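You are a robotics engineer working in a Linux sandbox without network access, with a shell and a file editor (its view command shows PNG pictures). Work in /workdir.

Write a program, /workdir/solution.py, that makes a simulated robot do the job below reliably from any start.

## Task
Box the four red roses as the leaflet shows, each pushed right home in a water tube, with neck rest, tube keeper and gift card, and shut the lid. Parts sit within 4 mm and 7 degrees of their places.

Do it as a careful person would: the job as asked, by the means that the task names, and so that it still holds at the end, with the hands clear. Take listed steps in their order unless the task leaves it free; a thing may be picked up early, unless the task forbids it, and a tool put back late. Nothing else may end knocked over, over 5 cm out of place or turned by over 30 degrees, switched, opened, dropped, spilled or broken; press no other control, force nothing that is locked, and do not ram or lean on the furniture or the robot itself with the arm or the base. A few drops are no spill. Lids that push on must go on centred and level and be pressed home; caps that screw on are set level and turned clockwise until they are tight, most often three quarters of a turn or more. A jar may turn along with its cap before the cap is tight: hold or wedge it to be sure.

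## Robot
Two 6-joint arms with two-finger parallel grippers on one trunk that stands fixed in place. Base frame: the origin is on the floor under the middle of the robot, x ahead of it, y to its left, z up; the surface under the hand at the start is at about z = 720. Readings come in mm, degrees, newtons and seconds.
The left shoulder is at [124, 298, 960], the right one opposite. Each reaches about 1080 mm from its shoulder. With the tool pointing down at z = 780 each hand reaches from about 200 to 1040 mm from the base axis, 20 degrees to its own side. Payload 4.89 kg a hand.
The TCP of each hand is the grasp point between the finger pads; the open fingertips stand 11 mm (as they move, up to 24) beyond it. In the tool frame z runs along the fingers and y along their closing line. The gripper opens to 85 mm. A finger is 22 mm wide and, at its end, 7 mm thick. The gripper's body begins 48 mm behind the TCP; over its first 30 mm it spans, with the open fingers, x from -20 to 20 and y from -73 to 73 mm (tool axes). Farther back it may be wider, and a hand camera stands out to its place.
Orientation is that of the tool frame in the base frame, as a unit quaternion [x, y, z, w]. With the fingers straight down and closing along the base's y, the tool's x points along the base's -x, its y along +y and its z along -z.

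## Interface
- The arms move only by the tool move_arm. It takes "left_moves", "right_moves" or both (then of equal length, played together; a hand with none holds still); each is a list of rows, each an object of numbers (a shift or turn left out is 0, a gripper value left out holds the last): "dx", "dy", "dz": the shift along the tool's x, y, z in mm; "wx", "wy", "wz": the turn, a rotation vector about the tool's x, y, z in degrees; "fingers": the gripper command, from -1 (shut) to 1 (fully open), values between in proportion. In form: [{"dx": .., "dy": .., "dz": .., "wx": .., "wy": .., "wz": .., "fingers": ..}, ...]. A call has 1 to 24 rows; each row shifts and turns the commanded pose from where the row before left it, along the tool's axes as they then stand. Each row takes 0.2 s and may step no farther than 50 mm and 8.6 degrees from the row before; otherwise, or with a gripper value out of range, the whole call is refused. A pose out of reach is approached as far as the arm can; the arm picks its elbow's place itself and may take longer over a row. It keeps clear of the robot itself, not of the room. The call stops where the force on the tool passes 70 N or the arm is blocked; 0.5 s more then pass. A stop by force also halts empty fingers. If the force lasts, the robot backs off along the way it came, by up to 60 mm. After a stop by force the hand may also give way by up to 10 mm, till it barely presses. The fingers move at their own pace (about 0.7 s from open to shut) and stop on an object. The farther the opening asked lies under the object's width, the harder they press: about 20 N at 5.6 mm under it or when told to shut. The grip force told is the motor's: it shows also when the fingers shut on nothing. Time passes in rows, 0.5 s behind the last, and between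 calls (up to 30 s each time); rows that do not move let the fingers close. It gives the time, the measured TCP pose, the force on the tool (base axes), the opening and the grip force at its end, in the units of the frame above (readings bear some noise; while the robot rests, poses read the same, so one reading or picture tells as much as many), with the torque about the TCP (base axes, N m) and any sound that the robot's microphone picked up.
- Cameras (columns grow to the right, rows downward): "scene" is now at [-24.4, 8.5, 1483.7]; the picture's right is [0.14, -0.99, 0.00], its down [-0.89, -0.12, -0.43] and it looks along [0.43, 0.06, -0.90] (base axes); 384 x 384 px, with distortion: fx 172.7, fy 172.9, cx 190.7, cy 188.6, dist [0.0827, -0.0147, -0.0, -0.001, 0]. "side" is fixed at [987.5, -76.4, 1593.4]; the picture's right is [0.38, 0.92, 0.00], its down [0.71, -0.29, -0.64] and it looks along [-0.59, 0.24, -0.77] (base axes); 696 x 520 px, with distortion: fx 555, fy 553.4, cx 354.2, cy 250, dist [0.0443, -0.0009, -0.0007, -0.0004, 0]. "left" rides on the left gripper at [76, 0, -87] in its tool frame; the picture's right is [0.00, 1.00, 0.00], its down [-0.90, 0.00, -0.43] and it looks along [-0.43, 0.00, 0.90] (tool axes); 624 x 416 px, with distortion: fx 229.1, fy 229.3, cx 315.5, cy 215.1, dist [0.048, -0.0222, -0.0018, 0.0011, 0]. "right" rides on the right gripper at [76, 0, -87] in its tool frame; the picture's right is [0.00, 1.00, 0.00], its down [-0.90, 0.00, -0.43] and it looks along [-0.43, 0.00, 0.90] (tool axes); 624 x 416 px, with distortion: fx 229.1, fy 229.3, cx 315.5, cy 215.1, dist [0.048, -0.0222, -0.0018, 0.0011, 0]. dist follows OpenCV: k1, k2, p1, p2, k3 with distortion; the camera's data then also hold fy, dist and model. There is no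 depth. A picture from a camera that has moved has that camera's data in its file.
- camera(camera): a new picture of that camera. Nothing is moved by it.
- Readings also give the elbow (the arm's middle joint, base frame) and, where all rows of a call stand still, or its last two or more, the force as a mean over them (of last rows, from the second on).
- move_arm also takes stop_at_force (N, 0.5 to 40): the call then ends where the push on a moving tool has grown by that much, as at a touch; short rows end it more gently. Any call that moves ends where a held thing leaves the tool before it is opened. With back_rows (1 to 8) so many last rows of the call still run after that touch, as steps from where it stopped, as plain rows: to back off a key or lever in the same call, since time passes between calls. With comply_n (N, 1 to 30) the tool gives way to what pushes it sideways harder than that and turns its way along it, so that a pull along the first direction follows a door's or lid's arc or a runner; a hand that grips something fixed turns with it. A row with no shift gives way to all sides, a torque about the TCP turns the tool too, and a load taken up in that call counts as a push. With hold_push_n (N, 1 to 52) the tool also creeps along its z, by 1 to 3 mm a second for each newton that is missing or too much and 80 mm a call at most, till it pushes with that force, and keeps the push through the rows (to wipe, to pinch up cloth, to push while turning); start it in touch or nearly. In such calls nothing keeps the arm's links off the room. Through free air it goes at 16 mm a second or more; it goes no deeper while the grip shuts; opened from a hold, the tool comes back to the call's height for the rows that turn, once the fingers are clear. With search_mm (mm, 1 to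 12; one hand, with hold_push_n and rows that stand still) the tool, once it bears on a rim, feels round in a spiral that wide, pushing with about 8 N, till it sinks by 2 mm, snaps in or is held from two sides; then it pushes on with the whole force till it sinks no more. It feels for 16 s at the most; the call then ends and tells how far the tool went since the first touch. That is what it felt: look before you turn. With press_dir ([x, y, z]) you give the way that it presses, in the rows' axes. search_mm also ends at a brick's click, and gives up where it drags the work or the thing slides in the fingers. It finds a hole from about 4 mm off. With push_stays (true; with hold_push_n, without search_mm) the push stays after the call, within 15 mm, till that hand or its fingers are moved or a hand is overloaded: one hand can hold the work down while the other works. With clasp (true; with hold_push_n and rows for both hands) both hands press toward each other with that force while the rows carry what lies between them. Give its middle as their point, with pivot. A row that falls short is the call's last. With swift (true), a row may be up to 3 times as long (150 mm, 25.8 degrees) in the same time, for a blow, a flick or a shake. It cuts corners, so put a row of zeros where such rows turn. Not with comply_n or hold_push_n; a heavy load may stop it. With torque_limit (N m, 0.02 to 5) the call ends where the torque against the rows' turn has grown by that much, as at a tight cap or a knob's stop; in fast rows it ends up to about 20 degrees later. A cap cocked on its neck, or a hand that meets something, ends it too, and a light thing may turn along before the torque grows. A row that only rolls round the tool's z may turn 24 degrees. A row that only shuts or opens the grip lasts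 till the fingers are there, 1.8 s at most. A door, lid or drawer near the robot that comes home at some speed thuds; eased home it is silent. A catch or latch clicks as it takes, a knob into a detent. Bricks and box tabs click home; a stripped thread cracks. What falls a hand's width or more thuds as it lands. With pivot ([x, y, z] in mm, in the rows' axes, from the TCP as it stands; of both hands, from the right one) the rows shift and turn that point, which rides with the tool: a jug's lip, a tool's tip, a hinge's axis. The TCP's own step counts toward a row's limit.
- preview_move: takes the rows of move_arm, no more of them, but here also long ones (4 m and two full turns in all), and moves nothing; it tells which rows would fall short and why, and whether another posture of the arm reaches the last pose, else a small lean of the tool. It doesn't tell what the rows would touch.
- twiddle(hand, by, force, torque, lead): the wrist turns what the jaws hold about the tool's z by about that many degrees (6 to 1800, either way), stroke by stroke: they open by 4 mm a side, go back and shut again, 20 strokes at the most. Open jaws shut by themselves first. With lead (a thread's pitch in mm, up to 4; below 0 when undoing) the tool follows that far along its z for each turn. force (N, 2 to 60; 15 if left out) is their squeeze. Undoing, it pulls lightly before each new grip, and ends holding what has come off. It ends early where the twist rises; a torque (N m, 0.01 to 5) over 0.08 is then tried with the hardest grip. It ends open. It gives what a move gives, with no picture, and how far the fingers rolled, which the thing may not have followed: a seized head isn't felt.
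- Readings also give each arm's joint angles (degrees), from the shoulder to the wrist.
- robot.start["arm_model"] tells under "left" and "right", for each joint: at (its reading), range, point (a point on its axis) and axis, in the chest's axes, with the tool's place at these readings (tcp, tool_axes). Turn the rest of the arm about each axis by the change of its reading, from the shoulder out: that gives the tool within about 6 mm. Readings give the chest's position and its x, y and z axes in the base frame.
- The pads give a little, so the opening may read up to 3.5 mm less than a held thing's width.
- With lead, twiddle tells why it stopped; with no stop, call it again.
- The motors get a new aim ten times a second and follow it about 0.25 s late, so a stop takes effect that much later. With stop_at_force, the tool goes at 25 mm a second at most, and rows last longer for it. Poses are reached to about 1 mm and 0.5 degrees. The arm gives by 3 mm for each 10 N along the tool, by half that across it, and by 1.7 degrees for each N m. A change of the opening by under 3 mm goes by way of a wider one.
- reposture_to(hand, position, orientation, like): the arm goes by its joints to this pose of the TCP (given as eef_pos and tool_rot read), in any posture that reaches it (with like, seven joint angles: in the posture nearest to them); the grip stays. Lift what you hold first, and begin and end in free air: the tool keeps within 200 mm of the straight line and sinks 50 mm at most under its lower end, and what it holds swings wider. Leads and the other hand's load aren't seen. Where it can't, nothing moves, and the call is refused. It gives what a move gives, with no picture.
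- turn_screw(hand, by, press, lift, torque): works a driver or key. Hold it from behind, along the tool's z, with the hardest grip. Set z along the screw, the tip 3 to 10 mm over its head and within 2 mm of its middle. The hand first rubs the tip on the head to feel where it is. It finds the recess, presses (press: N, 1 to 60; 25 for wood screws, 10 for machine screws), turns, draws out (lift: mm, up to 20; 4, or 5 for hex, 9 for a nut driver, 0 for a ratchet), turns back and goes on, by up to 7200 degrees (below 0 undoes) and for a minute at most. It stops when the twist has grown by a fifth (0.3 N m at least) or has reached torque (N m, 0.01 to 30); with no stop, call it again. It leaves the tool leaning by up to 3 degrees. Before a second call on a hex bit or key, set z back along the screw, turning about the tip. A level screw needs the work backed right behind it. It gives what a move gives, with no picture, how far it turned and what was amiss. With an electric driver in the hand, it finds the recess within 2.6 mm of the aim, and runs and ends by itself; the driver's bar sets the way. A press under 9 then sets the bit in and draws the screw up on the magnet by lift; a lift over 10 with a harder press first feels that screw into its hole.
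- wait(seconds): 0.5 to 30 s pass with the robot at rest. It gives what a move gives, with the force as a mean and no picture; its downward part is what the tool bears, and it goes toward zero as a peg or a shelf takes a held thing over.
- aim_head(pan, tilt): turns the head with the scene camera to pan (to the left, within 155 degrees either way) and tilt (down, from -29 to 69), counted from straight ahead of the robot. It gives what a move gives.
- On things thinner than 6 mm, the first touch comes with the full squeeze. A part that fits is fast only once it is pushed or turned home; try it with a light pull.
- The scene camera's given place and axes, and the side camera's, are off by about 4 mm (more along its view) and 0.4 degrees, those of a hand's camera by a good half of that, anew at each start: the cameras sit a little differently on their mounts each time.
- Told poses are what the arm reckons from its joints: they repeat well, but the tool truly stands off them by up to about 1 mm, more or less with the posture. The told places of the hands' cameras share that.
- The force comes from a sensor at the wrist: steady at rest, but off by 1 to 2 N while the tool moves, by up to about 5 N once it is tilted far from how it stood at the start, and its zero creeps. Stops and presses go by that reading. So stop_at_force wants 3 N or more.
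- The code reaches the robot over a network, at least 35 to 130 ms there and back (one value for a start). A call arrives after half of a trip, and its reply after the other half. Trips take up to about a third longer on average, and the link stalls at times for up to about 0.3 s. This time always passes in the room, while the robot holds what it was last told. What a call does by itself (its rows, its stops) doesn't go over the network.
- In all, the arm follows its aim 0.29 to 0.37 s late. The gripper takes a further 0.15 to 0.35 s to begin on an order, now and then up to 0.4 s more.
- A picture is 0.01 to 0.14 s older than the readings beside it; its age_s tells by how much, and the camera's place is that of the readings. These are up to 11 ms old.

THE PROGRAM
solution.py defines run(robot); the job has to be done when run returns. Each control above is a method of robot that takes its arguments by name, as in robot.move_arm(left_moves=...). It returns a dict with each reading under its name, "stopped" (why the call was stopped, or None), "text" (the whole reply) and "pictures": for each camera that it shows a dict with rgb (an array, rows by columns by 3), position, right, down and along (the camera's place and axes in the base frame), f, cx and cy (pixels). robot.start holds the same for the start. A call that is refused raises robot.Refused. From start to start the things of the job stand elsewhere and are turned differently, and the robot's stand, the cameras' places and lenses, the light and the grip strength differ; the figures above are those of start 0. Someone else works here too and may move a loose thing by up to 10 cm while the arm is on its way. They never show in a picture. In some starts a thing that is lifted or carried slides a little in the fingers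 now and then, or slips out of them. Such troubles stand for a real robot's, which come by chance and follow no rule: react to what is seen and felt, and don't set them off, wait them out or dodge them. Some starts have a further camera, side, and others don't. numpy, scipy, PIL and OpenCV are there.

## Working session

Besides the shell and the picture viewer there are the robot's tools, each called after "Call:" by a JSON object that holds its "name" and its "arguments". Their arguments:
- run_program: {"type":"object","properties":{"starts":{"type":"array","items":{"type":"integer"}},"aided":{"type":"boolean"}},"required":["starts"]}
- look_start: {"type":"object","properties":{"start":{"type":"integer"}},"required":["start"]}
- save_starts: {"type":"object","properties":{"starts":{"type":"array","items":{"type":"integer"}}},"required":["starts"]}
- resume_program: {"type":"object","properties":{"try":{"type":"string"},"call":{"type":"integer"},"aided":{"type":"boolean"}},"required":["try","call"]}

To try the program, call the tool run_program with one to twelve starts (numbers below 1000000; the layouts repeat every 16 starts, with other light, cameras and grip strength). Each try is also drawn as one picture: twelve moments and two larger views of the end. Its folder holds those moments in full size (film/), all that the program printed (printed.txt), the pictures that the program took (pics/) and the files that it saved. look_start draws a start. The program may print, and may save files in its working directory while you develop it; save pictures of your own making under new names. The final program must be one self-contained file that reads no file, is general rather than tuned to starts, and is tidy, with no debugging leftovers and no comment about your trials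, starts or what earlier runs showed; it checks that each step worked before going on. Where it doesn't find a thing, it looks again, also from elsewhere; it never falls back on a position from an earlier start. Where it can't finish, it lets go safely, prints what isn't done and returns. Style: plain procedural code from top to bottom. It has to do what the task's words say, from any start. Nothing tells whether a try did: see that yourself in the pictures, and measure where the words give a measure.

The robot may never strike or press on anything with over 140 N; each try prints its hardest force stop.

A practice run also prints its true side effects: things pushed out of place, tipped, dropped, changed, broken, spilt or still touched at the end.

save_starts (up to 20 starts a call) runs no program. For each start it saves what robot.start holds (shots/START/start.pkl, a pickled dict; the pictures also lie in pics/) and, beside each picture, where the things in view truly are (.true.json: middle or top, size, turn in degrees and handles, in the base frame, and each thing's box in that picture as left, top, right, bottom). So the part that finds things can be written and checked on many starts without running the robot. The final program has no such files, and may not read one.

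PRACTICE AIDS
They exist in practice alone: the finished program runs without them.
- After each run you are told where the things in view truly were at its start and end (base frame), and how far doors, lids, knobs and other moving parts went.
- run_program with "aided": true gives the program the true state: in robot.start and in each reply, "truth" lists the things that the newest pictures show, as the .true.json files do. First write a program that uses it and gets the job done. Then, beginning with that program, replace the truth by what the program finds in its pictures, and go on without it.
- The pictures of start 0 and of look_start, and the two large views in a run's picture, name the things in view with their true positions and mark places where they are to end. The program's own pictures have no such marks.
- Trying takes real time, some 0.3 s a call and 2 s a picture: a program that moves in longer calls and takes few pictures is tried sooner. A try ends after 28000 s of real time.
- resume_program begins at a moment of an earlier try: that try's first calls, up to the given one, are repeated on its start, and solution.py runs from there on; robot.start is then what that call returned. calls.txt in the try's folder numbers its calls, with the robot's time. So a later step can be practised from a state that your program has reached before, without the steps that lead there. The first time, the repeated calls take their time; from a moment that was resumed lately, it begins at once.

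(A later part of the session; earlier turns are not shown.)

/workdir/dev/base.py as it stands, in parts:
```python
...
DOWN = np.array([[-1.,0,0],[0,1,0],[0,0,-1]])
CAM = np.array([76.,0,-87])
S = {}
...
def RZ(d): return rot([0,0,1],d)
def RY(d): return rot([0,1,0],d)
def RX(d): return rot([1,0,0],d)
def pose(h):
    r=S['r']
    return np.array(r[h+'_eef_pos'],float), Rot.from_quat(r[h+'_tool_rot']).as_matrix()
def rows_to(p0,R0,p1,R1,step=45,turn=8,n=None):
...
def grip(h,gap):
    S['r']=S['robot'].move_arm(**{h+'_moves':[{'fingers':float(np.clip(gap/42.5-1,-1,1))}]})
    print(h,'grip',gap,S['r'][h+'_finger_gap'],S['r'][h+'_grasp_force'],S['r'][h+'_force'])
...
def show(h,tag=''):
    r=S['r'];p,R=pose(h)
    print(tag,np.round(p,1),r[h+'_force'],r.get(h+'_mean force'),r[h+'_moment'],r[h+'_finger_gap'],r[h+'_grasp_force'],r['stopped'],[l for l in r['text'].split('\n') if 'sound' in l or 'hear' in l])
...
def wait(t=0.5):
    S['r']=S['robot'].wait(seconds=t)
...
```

View /workdir/pics/m1.png

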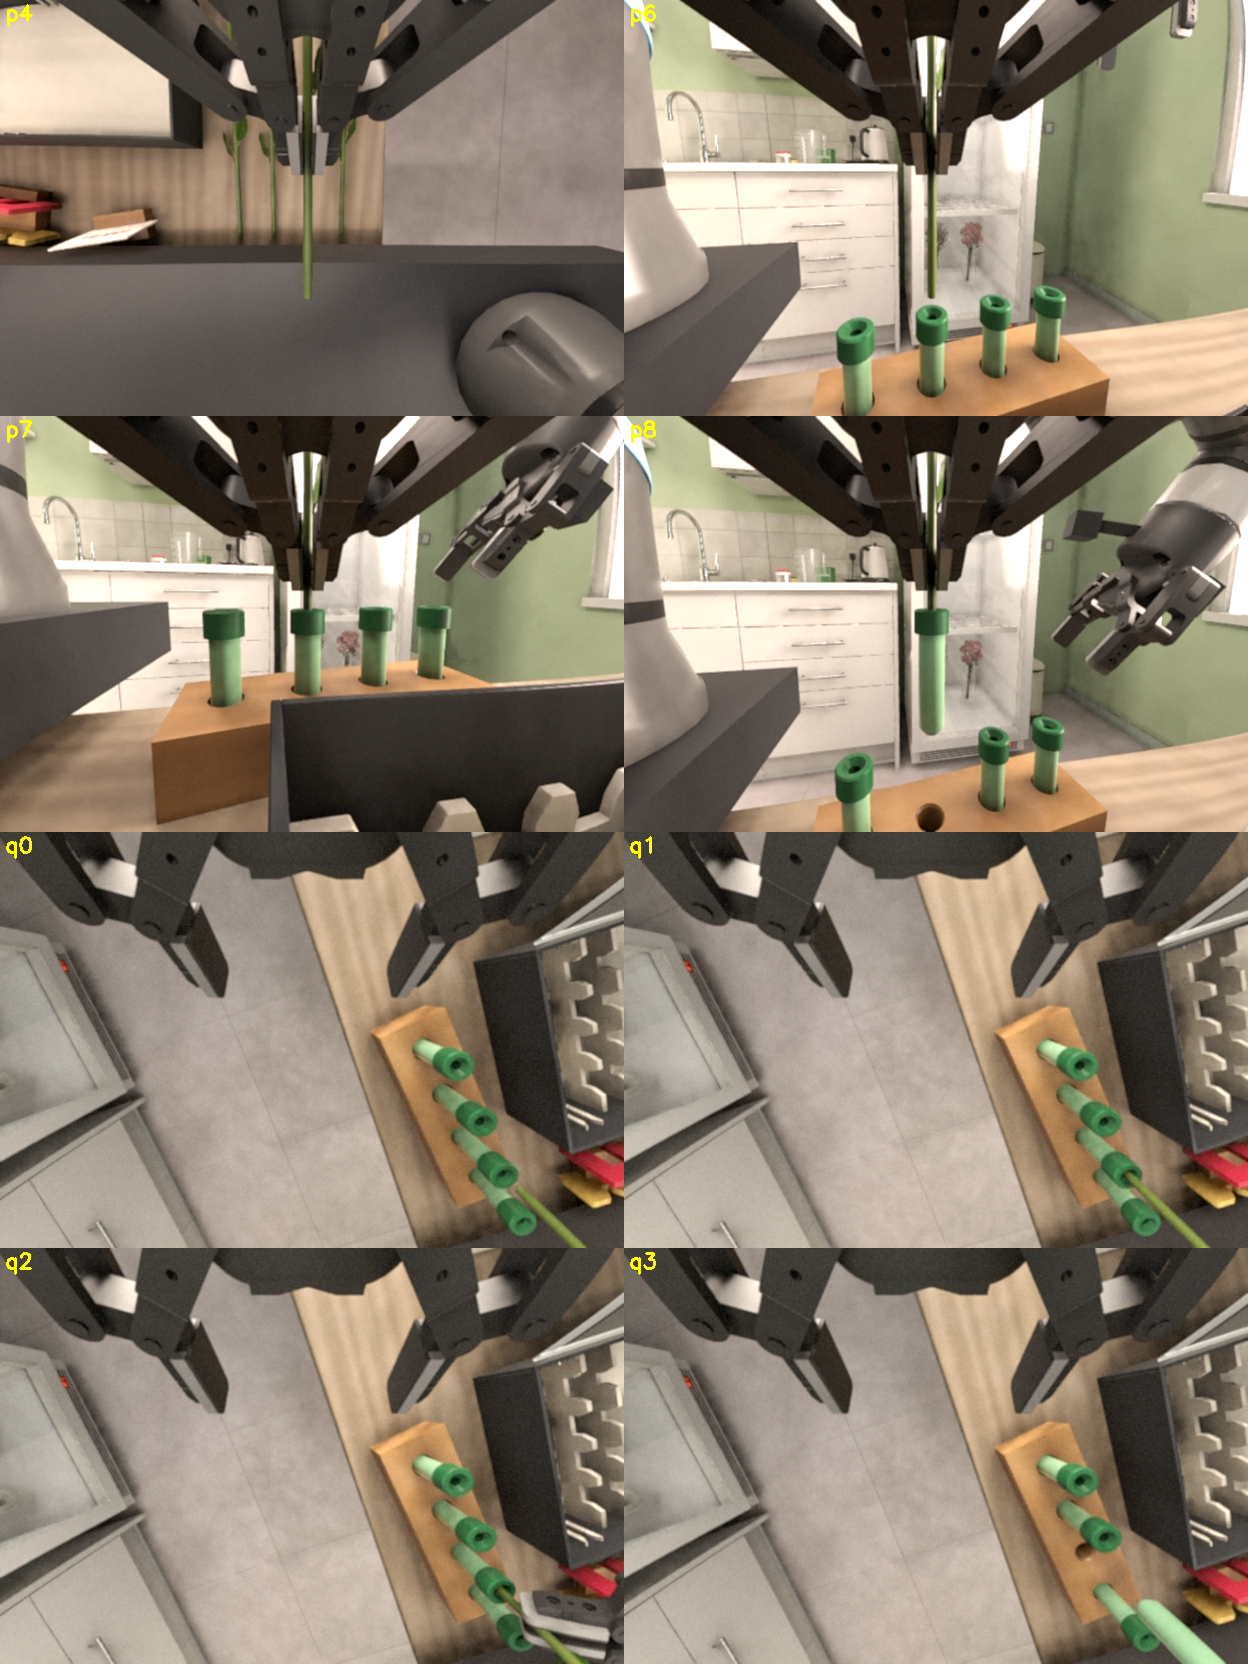

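```bash
cd /workdir
cat > dev/t1.py <<'E'
def path(h,poses,step=45,turn=8,fingers=None,**kw):
    p0,R0=pose(h);rows=[]
    for p,R in poses:
        p=np.array(p,float);rows+=rows_to(p0,R0,p,R,step,turn);p0,R0=p,R
    if fingers is not None: rows[0]['fingers']=fingers/42.5-1
    for i in range(0,len(rows),24):
        S['r']=S['robot'].move_arm(**{h+'_moves':rows[i:i+24]},**kw)
        if S['r']['stopped']: break
    q,Q=pose(h);e=np.linalg.norm(q-p0)
    if S['r']['stopped'] or e>3: print('!!',h,np.round(p0),'err',np.round(q-p0,1),S['r']['stopped'],S['r'][h+'_force'],S['r'][h+'_finger_gap'],[l for l in S['r']['text'].split('\n') if 'short' in l])
    snd=[l for l in S['r']['text'].split('\n') if 'sound' in l or 'heard' in l]
    if snd:print('SOUND',snd)
def reach(h,poses):
    p0,R0=pose(h);rows=[]
    for p,R in poses:
        p=np.array(p,float);rows+=rows_to(p0,R0,p,R,n=1);p0,R0=p,R
    r=S['robot'].preview_move(**{h+'_moves':rows})
    return 'every row is in reach' in r
def nudge(h,p,R,tol=0.5):
    for i in range(4):
        q,Q=pose(h)
        if np.linalg.norm((q-p)[:2])<tol and abs(q[2]-p[2])<1 and Rot.from_matrix(Q.T@R).magnitude()<0.008:break
        S['r']=S['robot'].move_arm(**{h+'_moves':rows_to(q,Q,np.array(p),R)+[{}]})
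K={}
def see(cam,name=None):
    r=S['robot'].camera(camera=cam)
    if name: pickle.dump(dict(pic=r['pictures'][cam],truth=r['truth'],r={k:v for k,v in S['r'].items() if k not in('pictures',)}),open(name+'.pkl','wb'))
    new={}
    for t in r['truth']: new.setdefault(t['name'],[]).append(t)
    return new
def inhand(name,tag):
    T=see('right',tag).get(name,[])
    p,R=pose('right')
    if not T: print(tag,'not seen');return
    t=min(T,key=lambda t:np.linalg.norm(np.array(t['centre'])-p))
    print('  in hand',tag,np.round(R.T@(t['centre']-p),1),t['yaw'],t['tilt'],'gap',S['r']['right_finger_gap'])
    return t
def box():
    b=K['long rose box'][0];return np.r_[b['centre'][:2],720.],RZ(b['yaw'])
def refresh(tag=None):
    n=see('right',tag)
    for k,v in n.items():
        if len(v)==1 and 'red rose' not in k and 'water' not in k:
            if k in K and np.linalg.norm(np.subtract(K[k][0]['centre'],v[0]['centre']))>4: print('  changed',k,K[k][0]['centre'],v[0]['centre'],v[0].get('yaw'))
            K[k]=v
    return n
PARK=([750,480,1150],DOWN)
def plate(name,u,depth,H):
    t=K[name][0]
    for k in range(2):
        R=RZ(t['yaw']+180)@DOWN
        top=np.r_[t['centre'][:2],t['foot_top_z'][1]]
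        g=top+[0,0,24-depth]
        p,Q=pose('right')
        path('right',[(np.r_[p[:2],max(p[2],900)],Q),(np.r_[g[:2],900],R),(np.r_[g[:2],840],R)],fingers=20)
        t0=t;refresh(name[:4]+'_pre');t=K[name][0]
        if np.linalg.norm(np.subtract(t0['centre'],t['centre']))<2:break
    path('right',[(g,R)],step=10,stop_at_force=6);nudge('right',g,R)
    grip('right',0);inhand(name,name[:4]+'_grip')
    path('right',[(g+[0,0,25],R)],step=8)
    o,B=box();Rb=B@RZ(90)@DOWN
    c=o+B@[u,0,3+H+24-depth]
    path('right',[(np.r_[g[:2],880],R),(np.r_[c[:2]+[-40,0],880],RZ(45)@Rb),(c+[0,0,72],Rb)])
    refresh();t=inhand(name,name[:4]+'_over')
    path('left',[([o[0],o[1]-u+170,1100],RZ(-90)@DOWN),([o[0]-10,o[1]-u+140,880],RZ(-90)@RY(-15)@DOWN)]);see('left',name[:4]+'_obs')
    path('left',[([o[0],o[1]-u+170,1100],RZ(-90)@DOWN),PARK])
    Ry=RZ(14)@Rb
    nudge('right',c+[0,0,70],Ry)
    path('right',[(c+[0,0,53],Ry)],step=4,stop_at_force=4);show('right','below rim')
    path('right',[(c+[0,0,53],Rb)],turn=4);nudge('right',c+[0,0,53],Rb);show('right','square');inhand(name,name[:4]+'_sq');refresh()
    path('right',[(c+[0,0,-5],Rb)],step=5,stop_at_force=8);show('right','seat %.1f'%(pose('right')[0][2]-c[2]))
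    grip('right',20)
    path('right',[(c+[0,0,110],Rb)],step=25);refresh(name[:4]+'_done')
    t=K[name][0];o,B=box();print('PLACED',name,np.round(B.T@(t['centre']-o),1),t['yaw'],t['tilt'])
def card():
    name='gift card';t=K[name][0]
    for k in range(2):
        C=RZ(t['yaw'])@RX(t['tilt'])
        R=C@RZ(180)@DOWN
        g=np.array(t['centre'])+C@[0,0,27+24-9]
        p,Q=pose('right')
        path('right',[(np.r_[p[:2],max(p[2],900)],Q),(np.r_[g[:2],900],R),(g+C@[0,0,45],R)],fingers=20)
        t0=t;refresh('card_pre');t=K[name][0]
        if np.linalg.norm(np.subtract(t0['centre'],t['centre']))<2:break
    path('right',[(g,R)],step=10,stop_at_force=6);nudge('right',g,R)
    grip('right',0);inhand(name,'card_grip')
    path('right',[(g+C@[0,0,25],R)],step=8)
    o,B=box();Rb=B@RZ(180)@DOWN
    c=o+B@[-42.5,-78.3,65+24]
    path('right',[(np.r_[g[:2],880],R),(np.r_[c[:2],880],Rb),(c+[0,0,52],Rb)])
    nudge('right',c+[0,0,52],Rb);refresh();inhand(name,'card_over')
    path('right',[(c+[0,0,18],Rb)],step=5,stop_at_force=4);nudge('right',c+[0,0,18],Rb);inhand(name,'card_low')
    path('right',[(c,Rb)],step=4,stop_at_force=4);show('right','card down %.1f'%(pose('right')[0][2]-c[2]))
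    grip('right',12)
    path('right',[(c+[0,0,60],Rb)],step=25);refresh('card_done')
    t=K[name][0];o,B=box();print('PLACED',name,np.round(B.T@(t['centre']-o),1),t['yaw'],t['tilt'])
G=np.array([0,0,21.])
def rose(i,t,tube,lane):
    name=t['name'];L=t['size'][2];tag='r%d_'%i
    o,B=box()
    sl=20/(L-26)
    tip=np.array([t['centre'][0]-L/2+1,t['centre'][1],723])
    ax=np.array([np.cos(sl),0,np.sin(sl)])
    g=tip+86*ax
    side=(B.T@(g-o))[0]-183
    R=RX(max(0,57-side)*0.8)@RY(30)@DOWN
    p,Q=pose('right')
    path('right',[(np.r_[p[:2],max(p[2],900)],Q),(np.r_[g[:2],900],R),(g-R@G-60*R[:,2],R)],fingers=16)
    n=see('right',tag+'pre')
    if not any(np.linalg.norm(np.subtract(x['centre'],t['centre']))<3 for x in n.get(name,[])): print('  ROSE MOVED',n.get(name));return
    path('right',[(g-R@G-8*R[:,2],R)],step=15,stop_at_force=6);nudge('right',g-R@G-8*R[:,2],R)
    path('right',[(g-R@G+4*R[:,2],R)],step=2,stop_at_force=3.5)
    p=pose('right')[0]+[0,0,.5];nudge('right',p,R)
    grip('right',0);inhand(name,tag+'grip')
    p,Q=pose('right');tipT=Q.T@(tip-p);tipT[1]=0;axT=Q.T@ax;axT[1]=0;axT/=np.linalg.norm(axT)
    print('  tip',np.round(tipT,1))
    A=np.c_[axT,[0,1,0],np.cross(axT,[0,1,0])]
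    def P(at,az,el,roll=0):
        Rr=RZ(az)@RY(-el)@RX(roll)@A.T
        return np.array(at)-Rr@(tipT+86*axT),Rr
    path('right',[(p+[0,0,30],R)],step=10)
    path('right',[P(np.r_[g[:2],880],0,4)]);inhand(name,tag+'up')
    m=np.r_[tube['centre'][:2],tube['foot_top_z'][1]]
    mid=np.r_[o[0]-70,o[1]-60,930]
    path('right',[P(mid,20,60)])
    for az in (45,55,65,75,85,95):
        if reach('right',[P(m+[0,0,125],az,90),P(m+[0,0,15],az,90)]):break
    print('  az',az,m)
    path('right',[P(np.r_[m[0]-40,m[1]-90,935],az,90),P(m+[0,0,120],az,90),P(m+[0,0,96],az,90)]);nudge('right',*P(m+[0,0,96],az,90))
    tr=inhand(name,tag+'over')
    n=see('right')
    if not any(np.linalg.norm(np.subtract(x['centre'],tube['centre']))<3 for x in n.get('water tube',[])): print('  TUBE MOVED',n.get('water tube'))
    path('right',[P(m+[0,0,86-58],az,90)],step=5,stop_at_force=4)
    if S['r']['stopped']: inhand(name,tag+'stuck');return
    path('right',[P(m+[0,0,86-75],az,90)],step=2,stop_at_force=10);show('right','  home %.1f'%(pose('right')[0][2]-P(m+[0,0,86],az,90)[0][2]))
    inhand(name,tag+'home')
    path('right',[P(m+[0,0,86-20],az,90)],step=10);path('right',[P(m+[0,0,125],az,90)],step=20)
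    inhand(name,tag+'lift');inhand('water tube',None)
    o,B=box();yb=np.degrees(np.arctan2(B[1,0],B[0,0]))
    roll={51:20,17:0,-17:0,-51:-12}[lane]
    c=o+B@[-164.5+86,lane,30.5]
    path('right',[P(np.r_[m[0]-60,m[1]-90,940],az,80),P(np.r_[o[0]-40,o[1]+60,930],0,55),P(np.r_[o[0]-30,c[1],900],yb,20),P(c+[-10,0,90],yb,0,roll),P(c+[0,0,45],yb,0,roll)])
    nudge('right',*P(c+[0,0,45],yb,0,roll));inhand(name,tag+'box');refresh()
    path('right',[P(c+[0,0,-4],yb,0,roll)],step=4,stop_at_force=3.5);show('right','  laid %.1f'%(pose('right')[0][2]-P(c,yb,0,roll)[0][2]))
    inhand(name,tag+'laid')
    grip('right',13)
    p,Q=pose('right')
    path('right',[(p-30*Q[:,2],Q),(p-30*Q[:,2]+[-10,0,70],Q)],step=15)
    n=refresh(tag+'done');o,B=box()
    for k in (name,'water tube'):
        for x in n.get(k,[]):
            q=B.T@(x['centre']-o)
            if abs(q[1]-lane)<15 and abs(q[0])<180: print('PLACED',k,np.round(q,1),x['yaw'],x['tilt'])
def lid():
    refresh();o,B=box()
    def P(th,gap):
        psi=min(100,max(th,58))
        E=np.array([0,84-185*np.cos(np.radians(th)),64+185*np.sin(np.radians(th))])
        w=np.array([0,-np.cos(np.radians(psi)),np.sin(np.radians(psi))]);n=np.array([0,np.sin(np.radians(psi)),np.cos(np.radians(psi))])
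        z=-w;y=-n;R=B@np.c_[np.cross(y,z),y,z]
        return o+B@(E+n*gap/2+w*(24-11)),R
    p,R=P(111,14);p0,Q=pose('right')
    path('right',[(np.r_[o[0]-20,p0[1],1050],Q),(p-70*R[:,2],R),(p-40*R[:,2],R)],fingers=30);see('right','lid_pre')
    path('right',[(p,R)],step=8,stop_at_force=4);see('right','lid_on')
    grip('right',14)
    for th in (100,90,75):
        path('right',[P(th,14)],step=10,stop_at_force=6);print(th,see('right')['rose box lid'][0]['now'],S['r']['right_force'])
    path('right',[P(65,36)],step=10,fingers=36)
    for th in (55,45,35,25,15,8,3,0,-3):
        path('right',[P(th,36)],step=8,stop_at_force=6);print(th,see('right','lid_%d'%th if th in(45,8) else None)['rose box lid'][0]['now'],S['r']['right_force'])
    p,R=pose('right')
    path('right',[(p+B@[0,-12,0],R),(p+B@[0,-12,90],R)],step=10);print(see('right','lid_end')['rose box lid'][0]['now'])
def run(robot):
    S['robot']=robot;S['r']=robot.start
    for h in('left','right'):
        p,R=pose(h);path(h,[(np.r_[p[:2],1100],DOWN)])
    path('left',[([400,330,1080],RY(8)@DOWN)]);path('right',[([400,-200,1080],RY(8)@DOWN)])
    see('left','sv_l');see('right','sv_r')
    path('left',[PARK])
    path('right',[([440,30,1120],RY(8)@DOWN)])
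    K.update(see('right','sv_c'))
    roses=sorted(K['long red rose']+K['short red rose'],key=lambda t:-t['centre'][1]);tubes=sorted(K['water tube'],key=lambda t:t['centre'][0])
    print(len(roses),len(tubes))
    o,B=box()
    for k,(c,yaw) in enumerate([([0,-40,260],0),([-90,-10,220],-90),([90,-10,220],90)]):
        R=RZ(yaw)@DOWN;path('right',[(o+B@c-R@CAM,R)]);wait();see('right','cal%d'%k)
    card()
    plate('neck rest',11.8,18,38)
    for i,lane in enumerate([17,51,-51,-17]):
        rose(i,roses[[0,1,2,3][i]],tubes[i],[-17,51,-51,17][i])
    plate('tube keeper',-145,16,54)
    lid()
E
cat dev/base.py dev/t1.py > solution.py
```

```text
(no output)
```

```bash
cd /workdir; sed -i 's/rose(i,roses\[\[0,1,2,3\]\[i\]\],tubes\[i\],\[-17,51,-51,17\]\[i\])/rose(i,roses[i],tubes[i],lane)/' dev/t1.py; grep -n "rose(i" dev/t1.py; cat dev/base.py dev/t1.py > solution.py
```

```text
98:def rose(i,t,tube,lane):
190:        rose(i,roses[i],tubes[i],lane)
```

Call:
{"name": "run_program", "arguments": {"starts": [0], "aided": true}}

```text
start 0: the program ran to its end; ended at 340 s after 269 calls; force stops 0; side effects: none; picture: runs/009_start0/film.png
truly, at the start (base frame, mm): long rose box middle [368.0, 111.0, 752.0], turned -91.0 degrees; neck rest middle [187.0, 182.0, 745.0], turned -99.0 degrees; tube keeper middle [222.0, 177.0, 753.0], turned -99.0 degrees; gift card middle [182.0, 23.0, 753.0], turned -81.0 degrees; water tube middle [264.0, 358.0, 766.0], turned -83.0 degrees; water tube middle [310.0, 363.0, 766.0], turned -83.0 degrees; water tube middle [356.0, 368.0, 766.0], turned -83.0 degrees; water tube middle [401.0, 373.0, 766.0], turned -83.0 degrees; long red rose middle [332.0, -114.0, 733.0], turned 0.0 degrees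; short red rose middle [297.0, -157.0, 734.0], turned 0.0 degrees; long red rose middle [332.0, -200.0, 733.0], turned 0.0 degrees; short red rose middle [297.0, -243.0, 734.0], turned 0.0 degrees; rose box leaflet middle [638.0, 80.0, 853.0], turned -95.0 degrees; rose box lid middle [486.0, 109.0, 863.0], turned to 112.0 degrees (shut 0.0, open 112.0); tube rack middle [333.0, 366.0, 738.0], turned -83.0 degrees
truly, at the end (base frame, mm): long rose box middle [367.0, 110.0, 752.0], turned -91.0 degrees; neck rest middle [187.0, 182.0, 745.0], turned -99.0 degrees; tube keeper middle [367.0, 280.0, 790.0], turned 174.0 degrees; gift card middle [182.0, 23.0, 753.0], turned -81.0 degrees; water tube middle [263.0, 357.0, 767.0], turned -82.0 degrees; water tube middle [421.0, 249.0, 751.0], turned -178.0 degrees; water tube middle [318.0, 250.0, 751.0], turned 179.0 degrees; water tube middle [351.0, 249.0, 791.0], turned -171.0 degrees; long red rose middle [300.0, 337.0, 794.0], turned -146.0 degrees; short red rose middle [421.0, 144.0, 749.0], turned 91.0 degrees; long red rose middle [314.0, 110.0, 749.0], turned 88.0 degrees; short red rose middle [351.0, 145.0, 770.0], turned 90.0 degrees; slotted block middle [205.0, 180.0, 729.0], turned -99.0 degrees; card holder middle [185.0, 23.0, 728.0], turned -81.0 degrees; rose box lid middle [485.0, 108.0, 863.0], turned to 112.0 degrees (shut 0.0, open 112.0); tube rack middle [332.0, 365.0, 738.0], turned -83.0 degrees
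truly, parts that move: rose box lid turns from 0 (shut) to 112 (open) degrees: 112 at the start, 112 to 112 on the way, 112 at the end
changed by as much as was asked; the commanded pose now lies on the row's line, as far along as the tool got []
  in hand r3_laid [-41.6  -0.2   1.8] 80.0 101 gap 5.9
right grip 13 12.9 0.1 [-0.8, -0.7, 0.9]
PLACED short red rose [-34. -16.  50.] 91.0 101
PLACED water tube [-138.  -17.   71.] -171.0 101
right grip 0 5.9 18.8 [0.2, -0.2, 0.5]
  in hand tube_grip [ 0.2  0.  34.5] -99.0 0 gap 5.9
  changed tube keeper [222.0, 177.0, 753.0] [366.0, 256.0, 823.0] 180.0
  in hand tube_over [ 0.3  0.5 34.3] 180.0 1 gap 5.9
!! right [366. 256. 838.] err [0.  0.5 8.1] stopped in row 5 (right hand): the force on the tool changed by as much as was asked; the commanded pose now lies on the row's line, as far along as the tool got [0.1, 0.5, 1.1] 5.9 []
below rim [366.  256.5 846.1] [0.1, 0.5, 1.1] None [0.02, 0.05, 0.03] 5.9 18.9 stopped in row 5 (right hand): the force on the tool changed by as much as was asked; the commanded pose now lies on the row's line, as far along as the tool got []
!! right [366. 256. 838.] err [0.8 0.7 7.3] None [-0.5, 0.0, 13.5] 5.9 []
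square [366.6 256.4 840. ] [6.0, 2.6, 35.7] None [0.1, -0.13, 0.05] 5.9 18.6 None []
  in hand tube_sq [ 0.7  0.5 30. ] -180.0 1 gap 5.9
  changed tube keeper [366.0, 256.0, 823.0] [366.0, 257.0, 810.0] -180.0
!! right [366. 256. 780.] err [-1.3 -0.2 52.8] stopped in row 3 (right hand): the force on the tool changed by as much as was asked; the commanded pose now lies on the row's line, as far along as the tool got [0.3, -0.1, -0.5] 5.9 []
seat 47.8 [364.7 255.8 832.8] [0.3, -0.1, -0.5] None [0.04, 0.02, 0.03] 5.9 18.9 stopped in row 3 (right hand): the force on the tool changed by as much as was asked; the commanded pose now lies on the row's line, as far along as the tool got []
right grip 20 20.1 0.1 [0.3, 0.0, -0.6]
  changed tube keeper [366.0, 257.0, 810.0] [364.0, 280.0, 790.0] 175.0
PLACED tube keeper [-170.   -2.   70.] 175.0 85
!! right [ 532.  110. 1008.] err [-174.8  146.6  -46. ] None [0.3, -0.1, -0.1] 30.0 ['right hand out of reach, approached as far as the arm can: row 2 (row 2: the arm would meet the other arm; short by 11.0 mm and 0.0 degrees)']
right grip 14 13.2 0.1 [-1.2, -0.3, 2.1]
100 112.0 [0.6, -0.4, -0.3]
90 112.0 [0.9, 0.1, 0.5]
75 112.0 [0.5, 0.4, -0.3]
55 112.0 [0.6, 0.6, -0.1]
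45 112.0 [0.7, 0.5, -0.1]
35 112.0 [0.7, 0.4, -0.3]
25 112.0 [0.5, 0.9, 0.7]
15 112.0 [1.1, 0.5, -0.2]
8 112.0 [0.5, 0.4, 0.2]
3 112.0 [0.3, 0.6, 0.1]
0 112.0 [0.6, 0.1, 0.2]
-3 112.0 [0.7, 0.7, 0.2]
112.0
```

```bash
cd /workdir; cat runs/009_start0/printed.txt | cut -c1-210 | head -90
```

```text
4 4
!! right [176.  22. 794.] err [-5.5 -0.9 33.3] None [0.2, 0.0, 0.3] 20.1 ["right hand out of reach, approached as far as the arm can: row 2 (row 2: the arm would meet the robot's body; short by 7.0 mm and 0.0 d
right grip 0 0.0 15.0 [0.1, 0.0, 0.5]
  in hand card_grip [-0.2 -0.3 75.8] -81.0 9 gap 0.0
  in hand card_over [134.4 104.8 108.6] -81.0 9 gap 0.0
  in hand card_low [134.3 105.1  74.8] -81.0 9 gap 0.0
card down -0.3 [290.6 155.3 808.7] [0.4, 0.0, 0.1] None [0.02, 0.06, 0.02] 0.0 15.5 None []
right grip 12 11.9 0.1 [0.0, 0.2, 0.5]
PLACED gift card [  91.2 -184.4   33. ] -81.0 9
!! right [187. 182. 840.] err [ 3.8 -0.6 60. ] None [0.3, 0.0, 0.0] 20.1 ['right hand out of reach, approached as far as the arm can: row 4 (row 4: the arm would meet the other arm; short by 4.0 mm and 0.0 degr
!! right [187. 182. 770.] err [ 1.2 -0.9 31.4] None [-0.1, -0.2, 0.4] 20.1 ["right hand out of reach, approached as far as the arm can: row 11 (row 11: the arm would meet the robot's body; short by 3.0 mm and 0
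right grip 0 0.0 16.0 [-0.2, 0.1, 0.0]
  in hand neck_grip [-0.3  1.5 56.5] -99.0 0 gap 0.0
!! right [368.  99. 839.] err [-180.1   82.8   31.8] None [-0.2, 0.1, -0.6] 0.0 ['right hand out of reach, approached as far as the arm can: row 2 (row 2: the arm would meet the other arm; short by 9.0 mm and 0
  in hand neck_over [  0.4   0.3 125.8] -99.0 0 gap 0.0
below rim [368.   98.8 820.3] [0.4, -0.5, -0.1] None [0.07, 0.02, 0.02] 0.0 16.0 None []
square [367.8  99.6 819.6] [0.1, -0.3, -0.1] None [0.02, 0.03, 0.0] 0.0 16.0 None []
  in hand neck_sq [181.9  79.6  74.9] -99.0 0 gap 0.0
seat -4.6 [368.3  99.4 762.4] [0.2, -0.2, 0.2] None [0.01, 0.02, 0.05] 0.0 16.4 None []
right grip 20 20.1 0.0 [0.0, -0.3, 0.5]
PLACED neck rest [ -67.8 -182.2   25. ] -99.0 0
!! right [ 260. -117.  743.] err [ 3.1 -1.   5.1] stopped in row 6 (right hand): the force on the tool changed by as much as was asked; the commanded pose now lies on the row's line, as far along as the tool go
right grip 0 5.9 18.5 [-0.8, -0.8, 1.2]
  in hand r0_grip [-67.2   0.7 -20.8] 0.0 86 gap 5.9
  tip [71.6  0.  70.8]
  in hand r0_up [-66.6   0.1 -20.9] -71.0 86 gap 5.9
  az 95 [264. 358. 805.]
  in hand r0_over [-56.8  -1.4 -33.5] 95.0 13 gap 5.9
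!! right [266. 339. 846.] err [-0.2 -0.3  7.4] stopped in row 14 (right hand): the force on the tool changed by as much as was asked; the commanded pose now lies on the row's line, as far along as the tool got 
  in hand r0_stuck [-57.2  -1.8 -32.8] 96.0 13 gap 5.9
!! right [ 260. -157.  745.] err [ 0.4 -0.3  1.6] stopped in row 7 (right hand): the force on the tool changed by as much as was asked; the commanded pose now lies on the row's line, as far along as the tool go
right grip 0 5.9 18.2 [-0.2, -0.8, 0.6]
  in hand r1_grip [-37.8   0.1  -7.3] 1.0 85 gap 5.9
  tip [70.3  0.  67.5]
  in hand r1_up [-37.2  -0.4  -6.6] 7.0 86 gap 5.9
  az 65 [310. 363. 805.]
  in hand r1_over [-38.4  -0.   -6.9] 65.0 0 gap 5.9
!! right [303. 349. 826.] err [ 0.3 -0.4 10.3] stopped in row 8 (right hand): the force on the tool changed by as much as was asked; the commanded pose now lies on the row's line, as far along as the tool got [
SOUND ['heard: snap']
  home -64.7 [303.8 348.6 836.5] [-1.0, 0.0, 1.9] None [0.08, -0.14, 0.0] 5.9 18.4 stopped in row 8 (right hand): the force on the tool changed by as much as was asked; the commanded pose now lies on the row's 
  in hand r1_home [-38.4  -0.5  -6.4] 65.0 0 gap 5.9
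  in hand r1_lift [-38.2  -0.   -6.3] 65.0 1 gap 5.9
  in hand None [49.1  0.3 52.1] -84.0 1 gap 5.9
!! right [415. 178. 810.] err [-137.9  131.6  135.1] None [-1.5, -0.9, 0.4] 5.9 ['right hand out of reach, approached as far as the arm can: row 1 (row 1: the arm would meet the other arm; short by 2.0 mm and 6
  in hand r1_box [-39.2  -0.5  -4. ] 29.0 94 gap 5.9
!! right [415. 178. 761.] err [-0.8  0.1  6. ] stopped in row 13 (right hand): the force on the tool changed by as much as was asked; the commanded pose now lies on the row's line, as far along as the tool got 
  laid 2.0 [414.1 178.6 767. ] [-1.4, -0.5, -0.1] None [0.14, -0.09, 0.06] 5.9 18.8 stopped in row 13 (right hand): the force on the tool changed by as much as was asked; the commanded pose now lies on the row'
  in hand r1_laid [-37.5  -0.   -6.3] 8.0 91 gap 5.9
right grip 13 12.9 0.0 [-0.8, -0.3, 0.8]
PLACED short red rose [-34.  53.  29.] 92.0 91
PLACED water tube [-139.   51.   31.] -178.0 91
!! right [ 260. -200.  743.] err [1.2 0.  2.9] stopped in row 7 (right hand): the force on the tool changed by as much as was asked; the commanded pose now lies on the row's line, as far along as the tool got [
right grip 0 5.9 17.8 [0.0, -0.4, 0.9]
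  in hand r2_grip [-67.7   0.1 -23.7] 1.0 86 gap 5.9
  tip [71.2  0.  67.7]
  in hand r2_up [-66.7  -0.4 -23.6] 4.0 86 gap 5.9
  az 55 [356. 368. 805.]
  in hand r2_over [-68.1  -0.5 -24. ] 55.0 0 gap 5.9
!! right [346. 354. 827.] err [ 0.4 -0.3 10.3] stopped in row 8 (right hand): the force on the tool changed by as much as was asked; the commanded pose now lies on the row's line, as far along as the tool got [
SOUND ['heard: snap']
  home -64.7 [346.7 353.8 837.1] [-0.9, -0.1, 2.6] None [-0.01, -0.04, 0.07] 5.9 18.5 stopped in row 8 (right hand): the force on the tool changed by as much as was asked; the commanded pose now lies on the row
  in hand r2_home [57.3 31.  -8.8] -148.0 96 gap 5.9
  in hand r2_lift [-68.4  -0.5 -23.1] 55.0 1 gap 5.9
  in hand None [49.1  0.3 53. ] -82.0 1 gap 5.9
  in hand r2_box [-67.9   0.4 -22.6] 175.0 91 gap 5.9
!! right [319. 179. 763.] err [0.7 0.4 3.8] stopped in row 13 (right hand): the force on the tool changed by as much as was asked; the commanded pose now lies on the row's line, as far along as the tool got [-1
  laid -0.2 [319.2 179.1 766.9] [-1.1, -0.8, 1.8] None [0.15, -0.18, -0.03] 5.9 18.3 stopped in row 13 (right hand): the force on the tool changed by as much as was asked; the commanded pose now lies on the row
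  in hand r2_laid [-67.7  -0.3 -23.1] 178.0 90 gap 5.9
right grip 13 12.9 0.0 [-1.3, -1.2, 1.1]
PLACED long red rose [  1. -54.  29.] 89.0 91
PLACED water tube [-139.  -51.   31.] 180.0 91
!! right [ 260. -243.  745.] err [ 1.2 -0.1  1.3] stopped in row 7 (right hand): the force on the tool changed by as much as was asked; the commanded pose now lies on the row's line, as far along as the tool go
right grip 0 5.9 18.2 [-0.4, -0.5, 1.4]
  in hand r3_grip [-37.   -0.1  -7. ] 0.0 85 gap 5.9
  tip [71.2  0.  67.6]
  in hand r3_up [-36.8   0.1  -5.8] -3.0 86 gap 5.9
  az 45 [401. 373. 805.]
  in hand r3_over [-37.4  -0.1  -6.7] 45.0 0 gap 5.9
!! right [390. 362. 827.] err [-0.3 -0.4 10.3] stopped in row 8 (right hand): the force on the tool changed by as much as was asked; the commanded pose now lies on the row's line, as far along as the tool got [
SOUND ['heard: snap']
  home -64.7 [389.9 361.8 837.3] [-0.4, 0.4, 2.3] None [0.01, -0.05, 0.09] 5.9 18.5 stopped in row 8 (right hand): the force on the tool changed by as much as was asked; the commanded pose now lies on the row's
  in hand r3_home [-37.6   0.3  -6.2] 45.0 0 gap 5.9
  in hand r3_lift [-37.8   0.1  -6.4] 45.0 1 gap 5.9
  in hand None [50.   0.6 53.2] -83.0 1 gap 5.9
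  in hand r3_box [-36.9  -0.   -5.8] 45.0 90 gap 5.9
!! right [349. 178. 762.] err [ 0.1 -0.3 33.4] stopped in row 7 (right hand): the force on the tool changed by as much as was asked; the commanded pose now lies on the row's line, as far along as the tool got [
  laid 29.4 [349.1 178.2 795.1] [-1.6, -0.9, 2.2] None [0.15, -0.17, -0.01] 5.9 18.5 stopped in row 7 (right hand): the force on the tool changed by as much as was asked; the commanded pose now lies on the row'
  in hand r3_laid [-41.6  -0.2   1.8] 80.0 101 gap 5.9
right grip 13 12.9 0.1 [-0.8, -0.7, 0.9]
PLACED short red rose [-34. -16.  50.] 91.0 101
```

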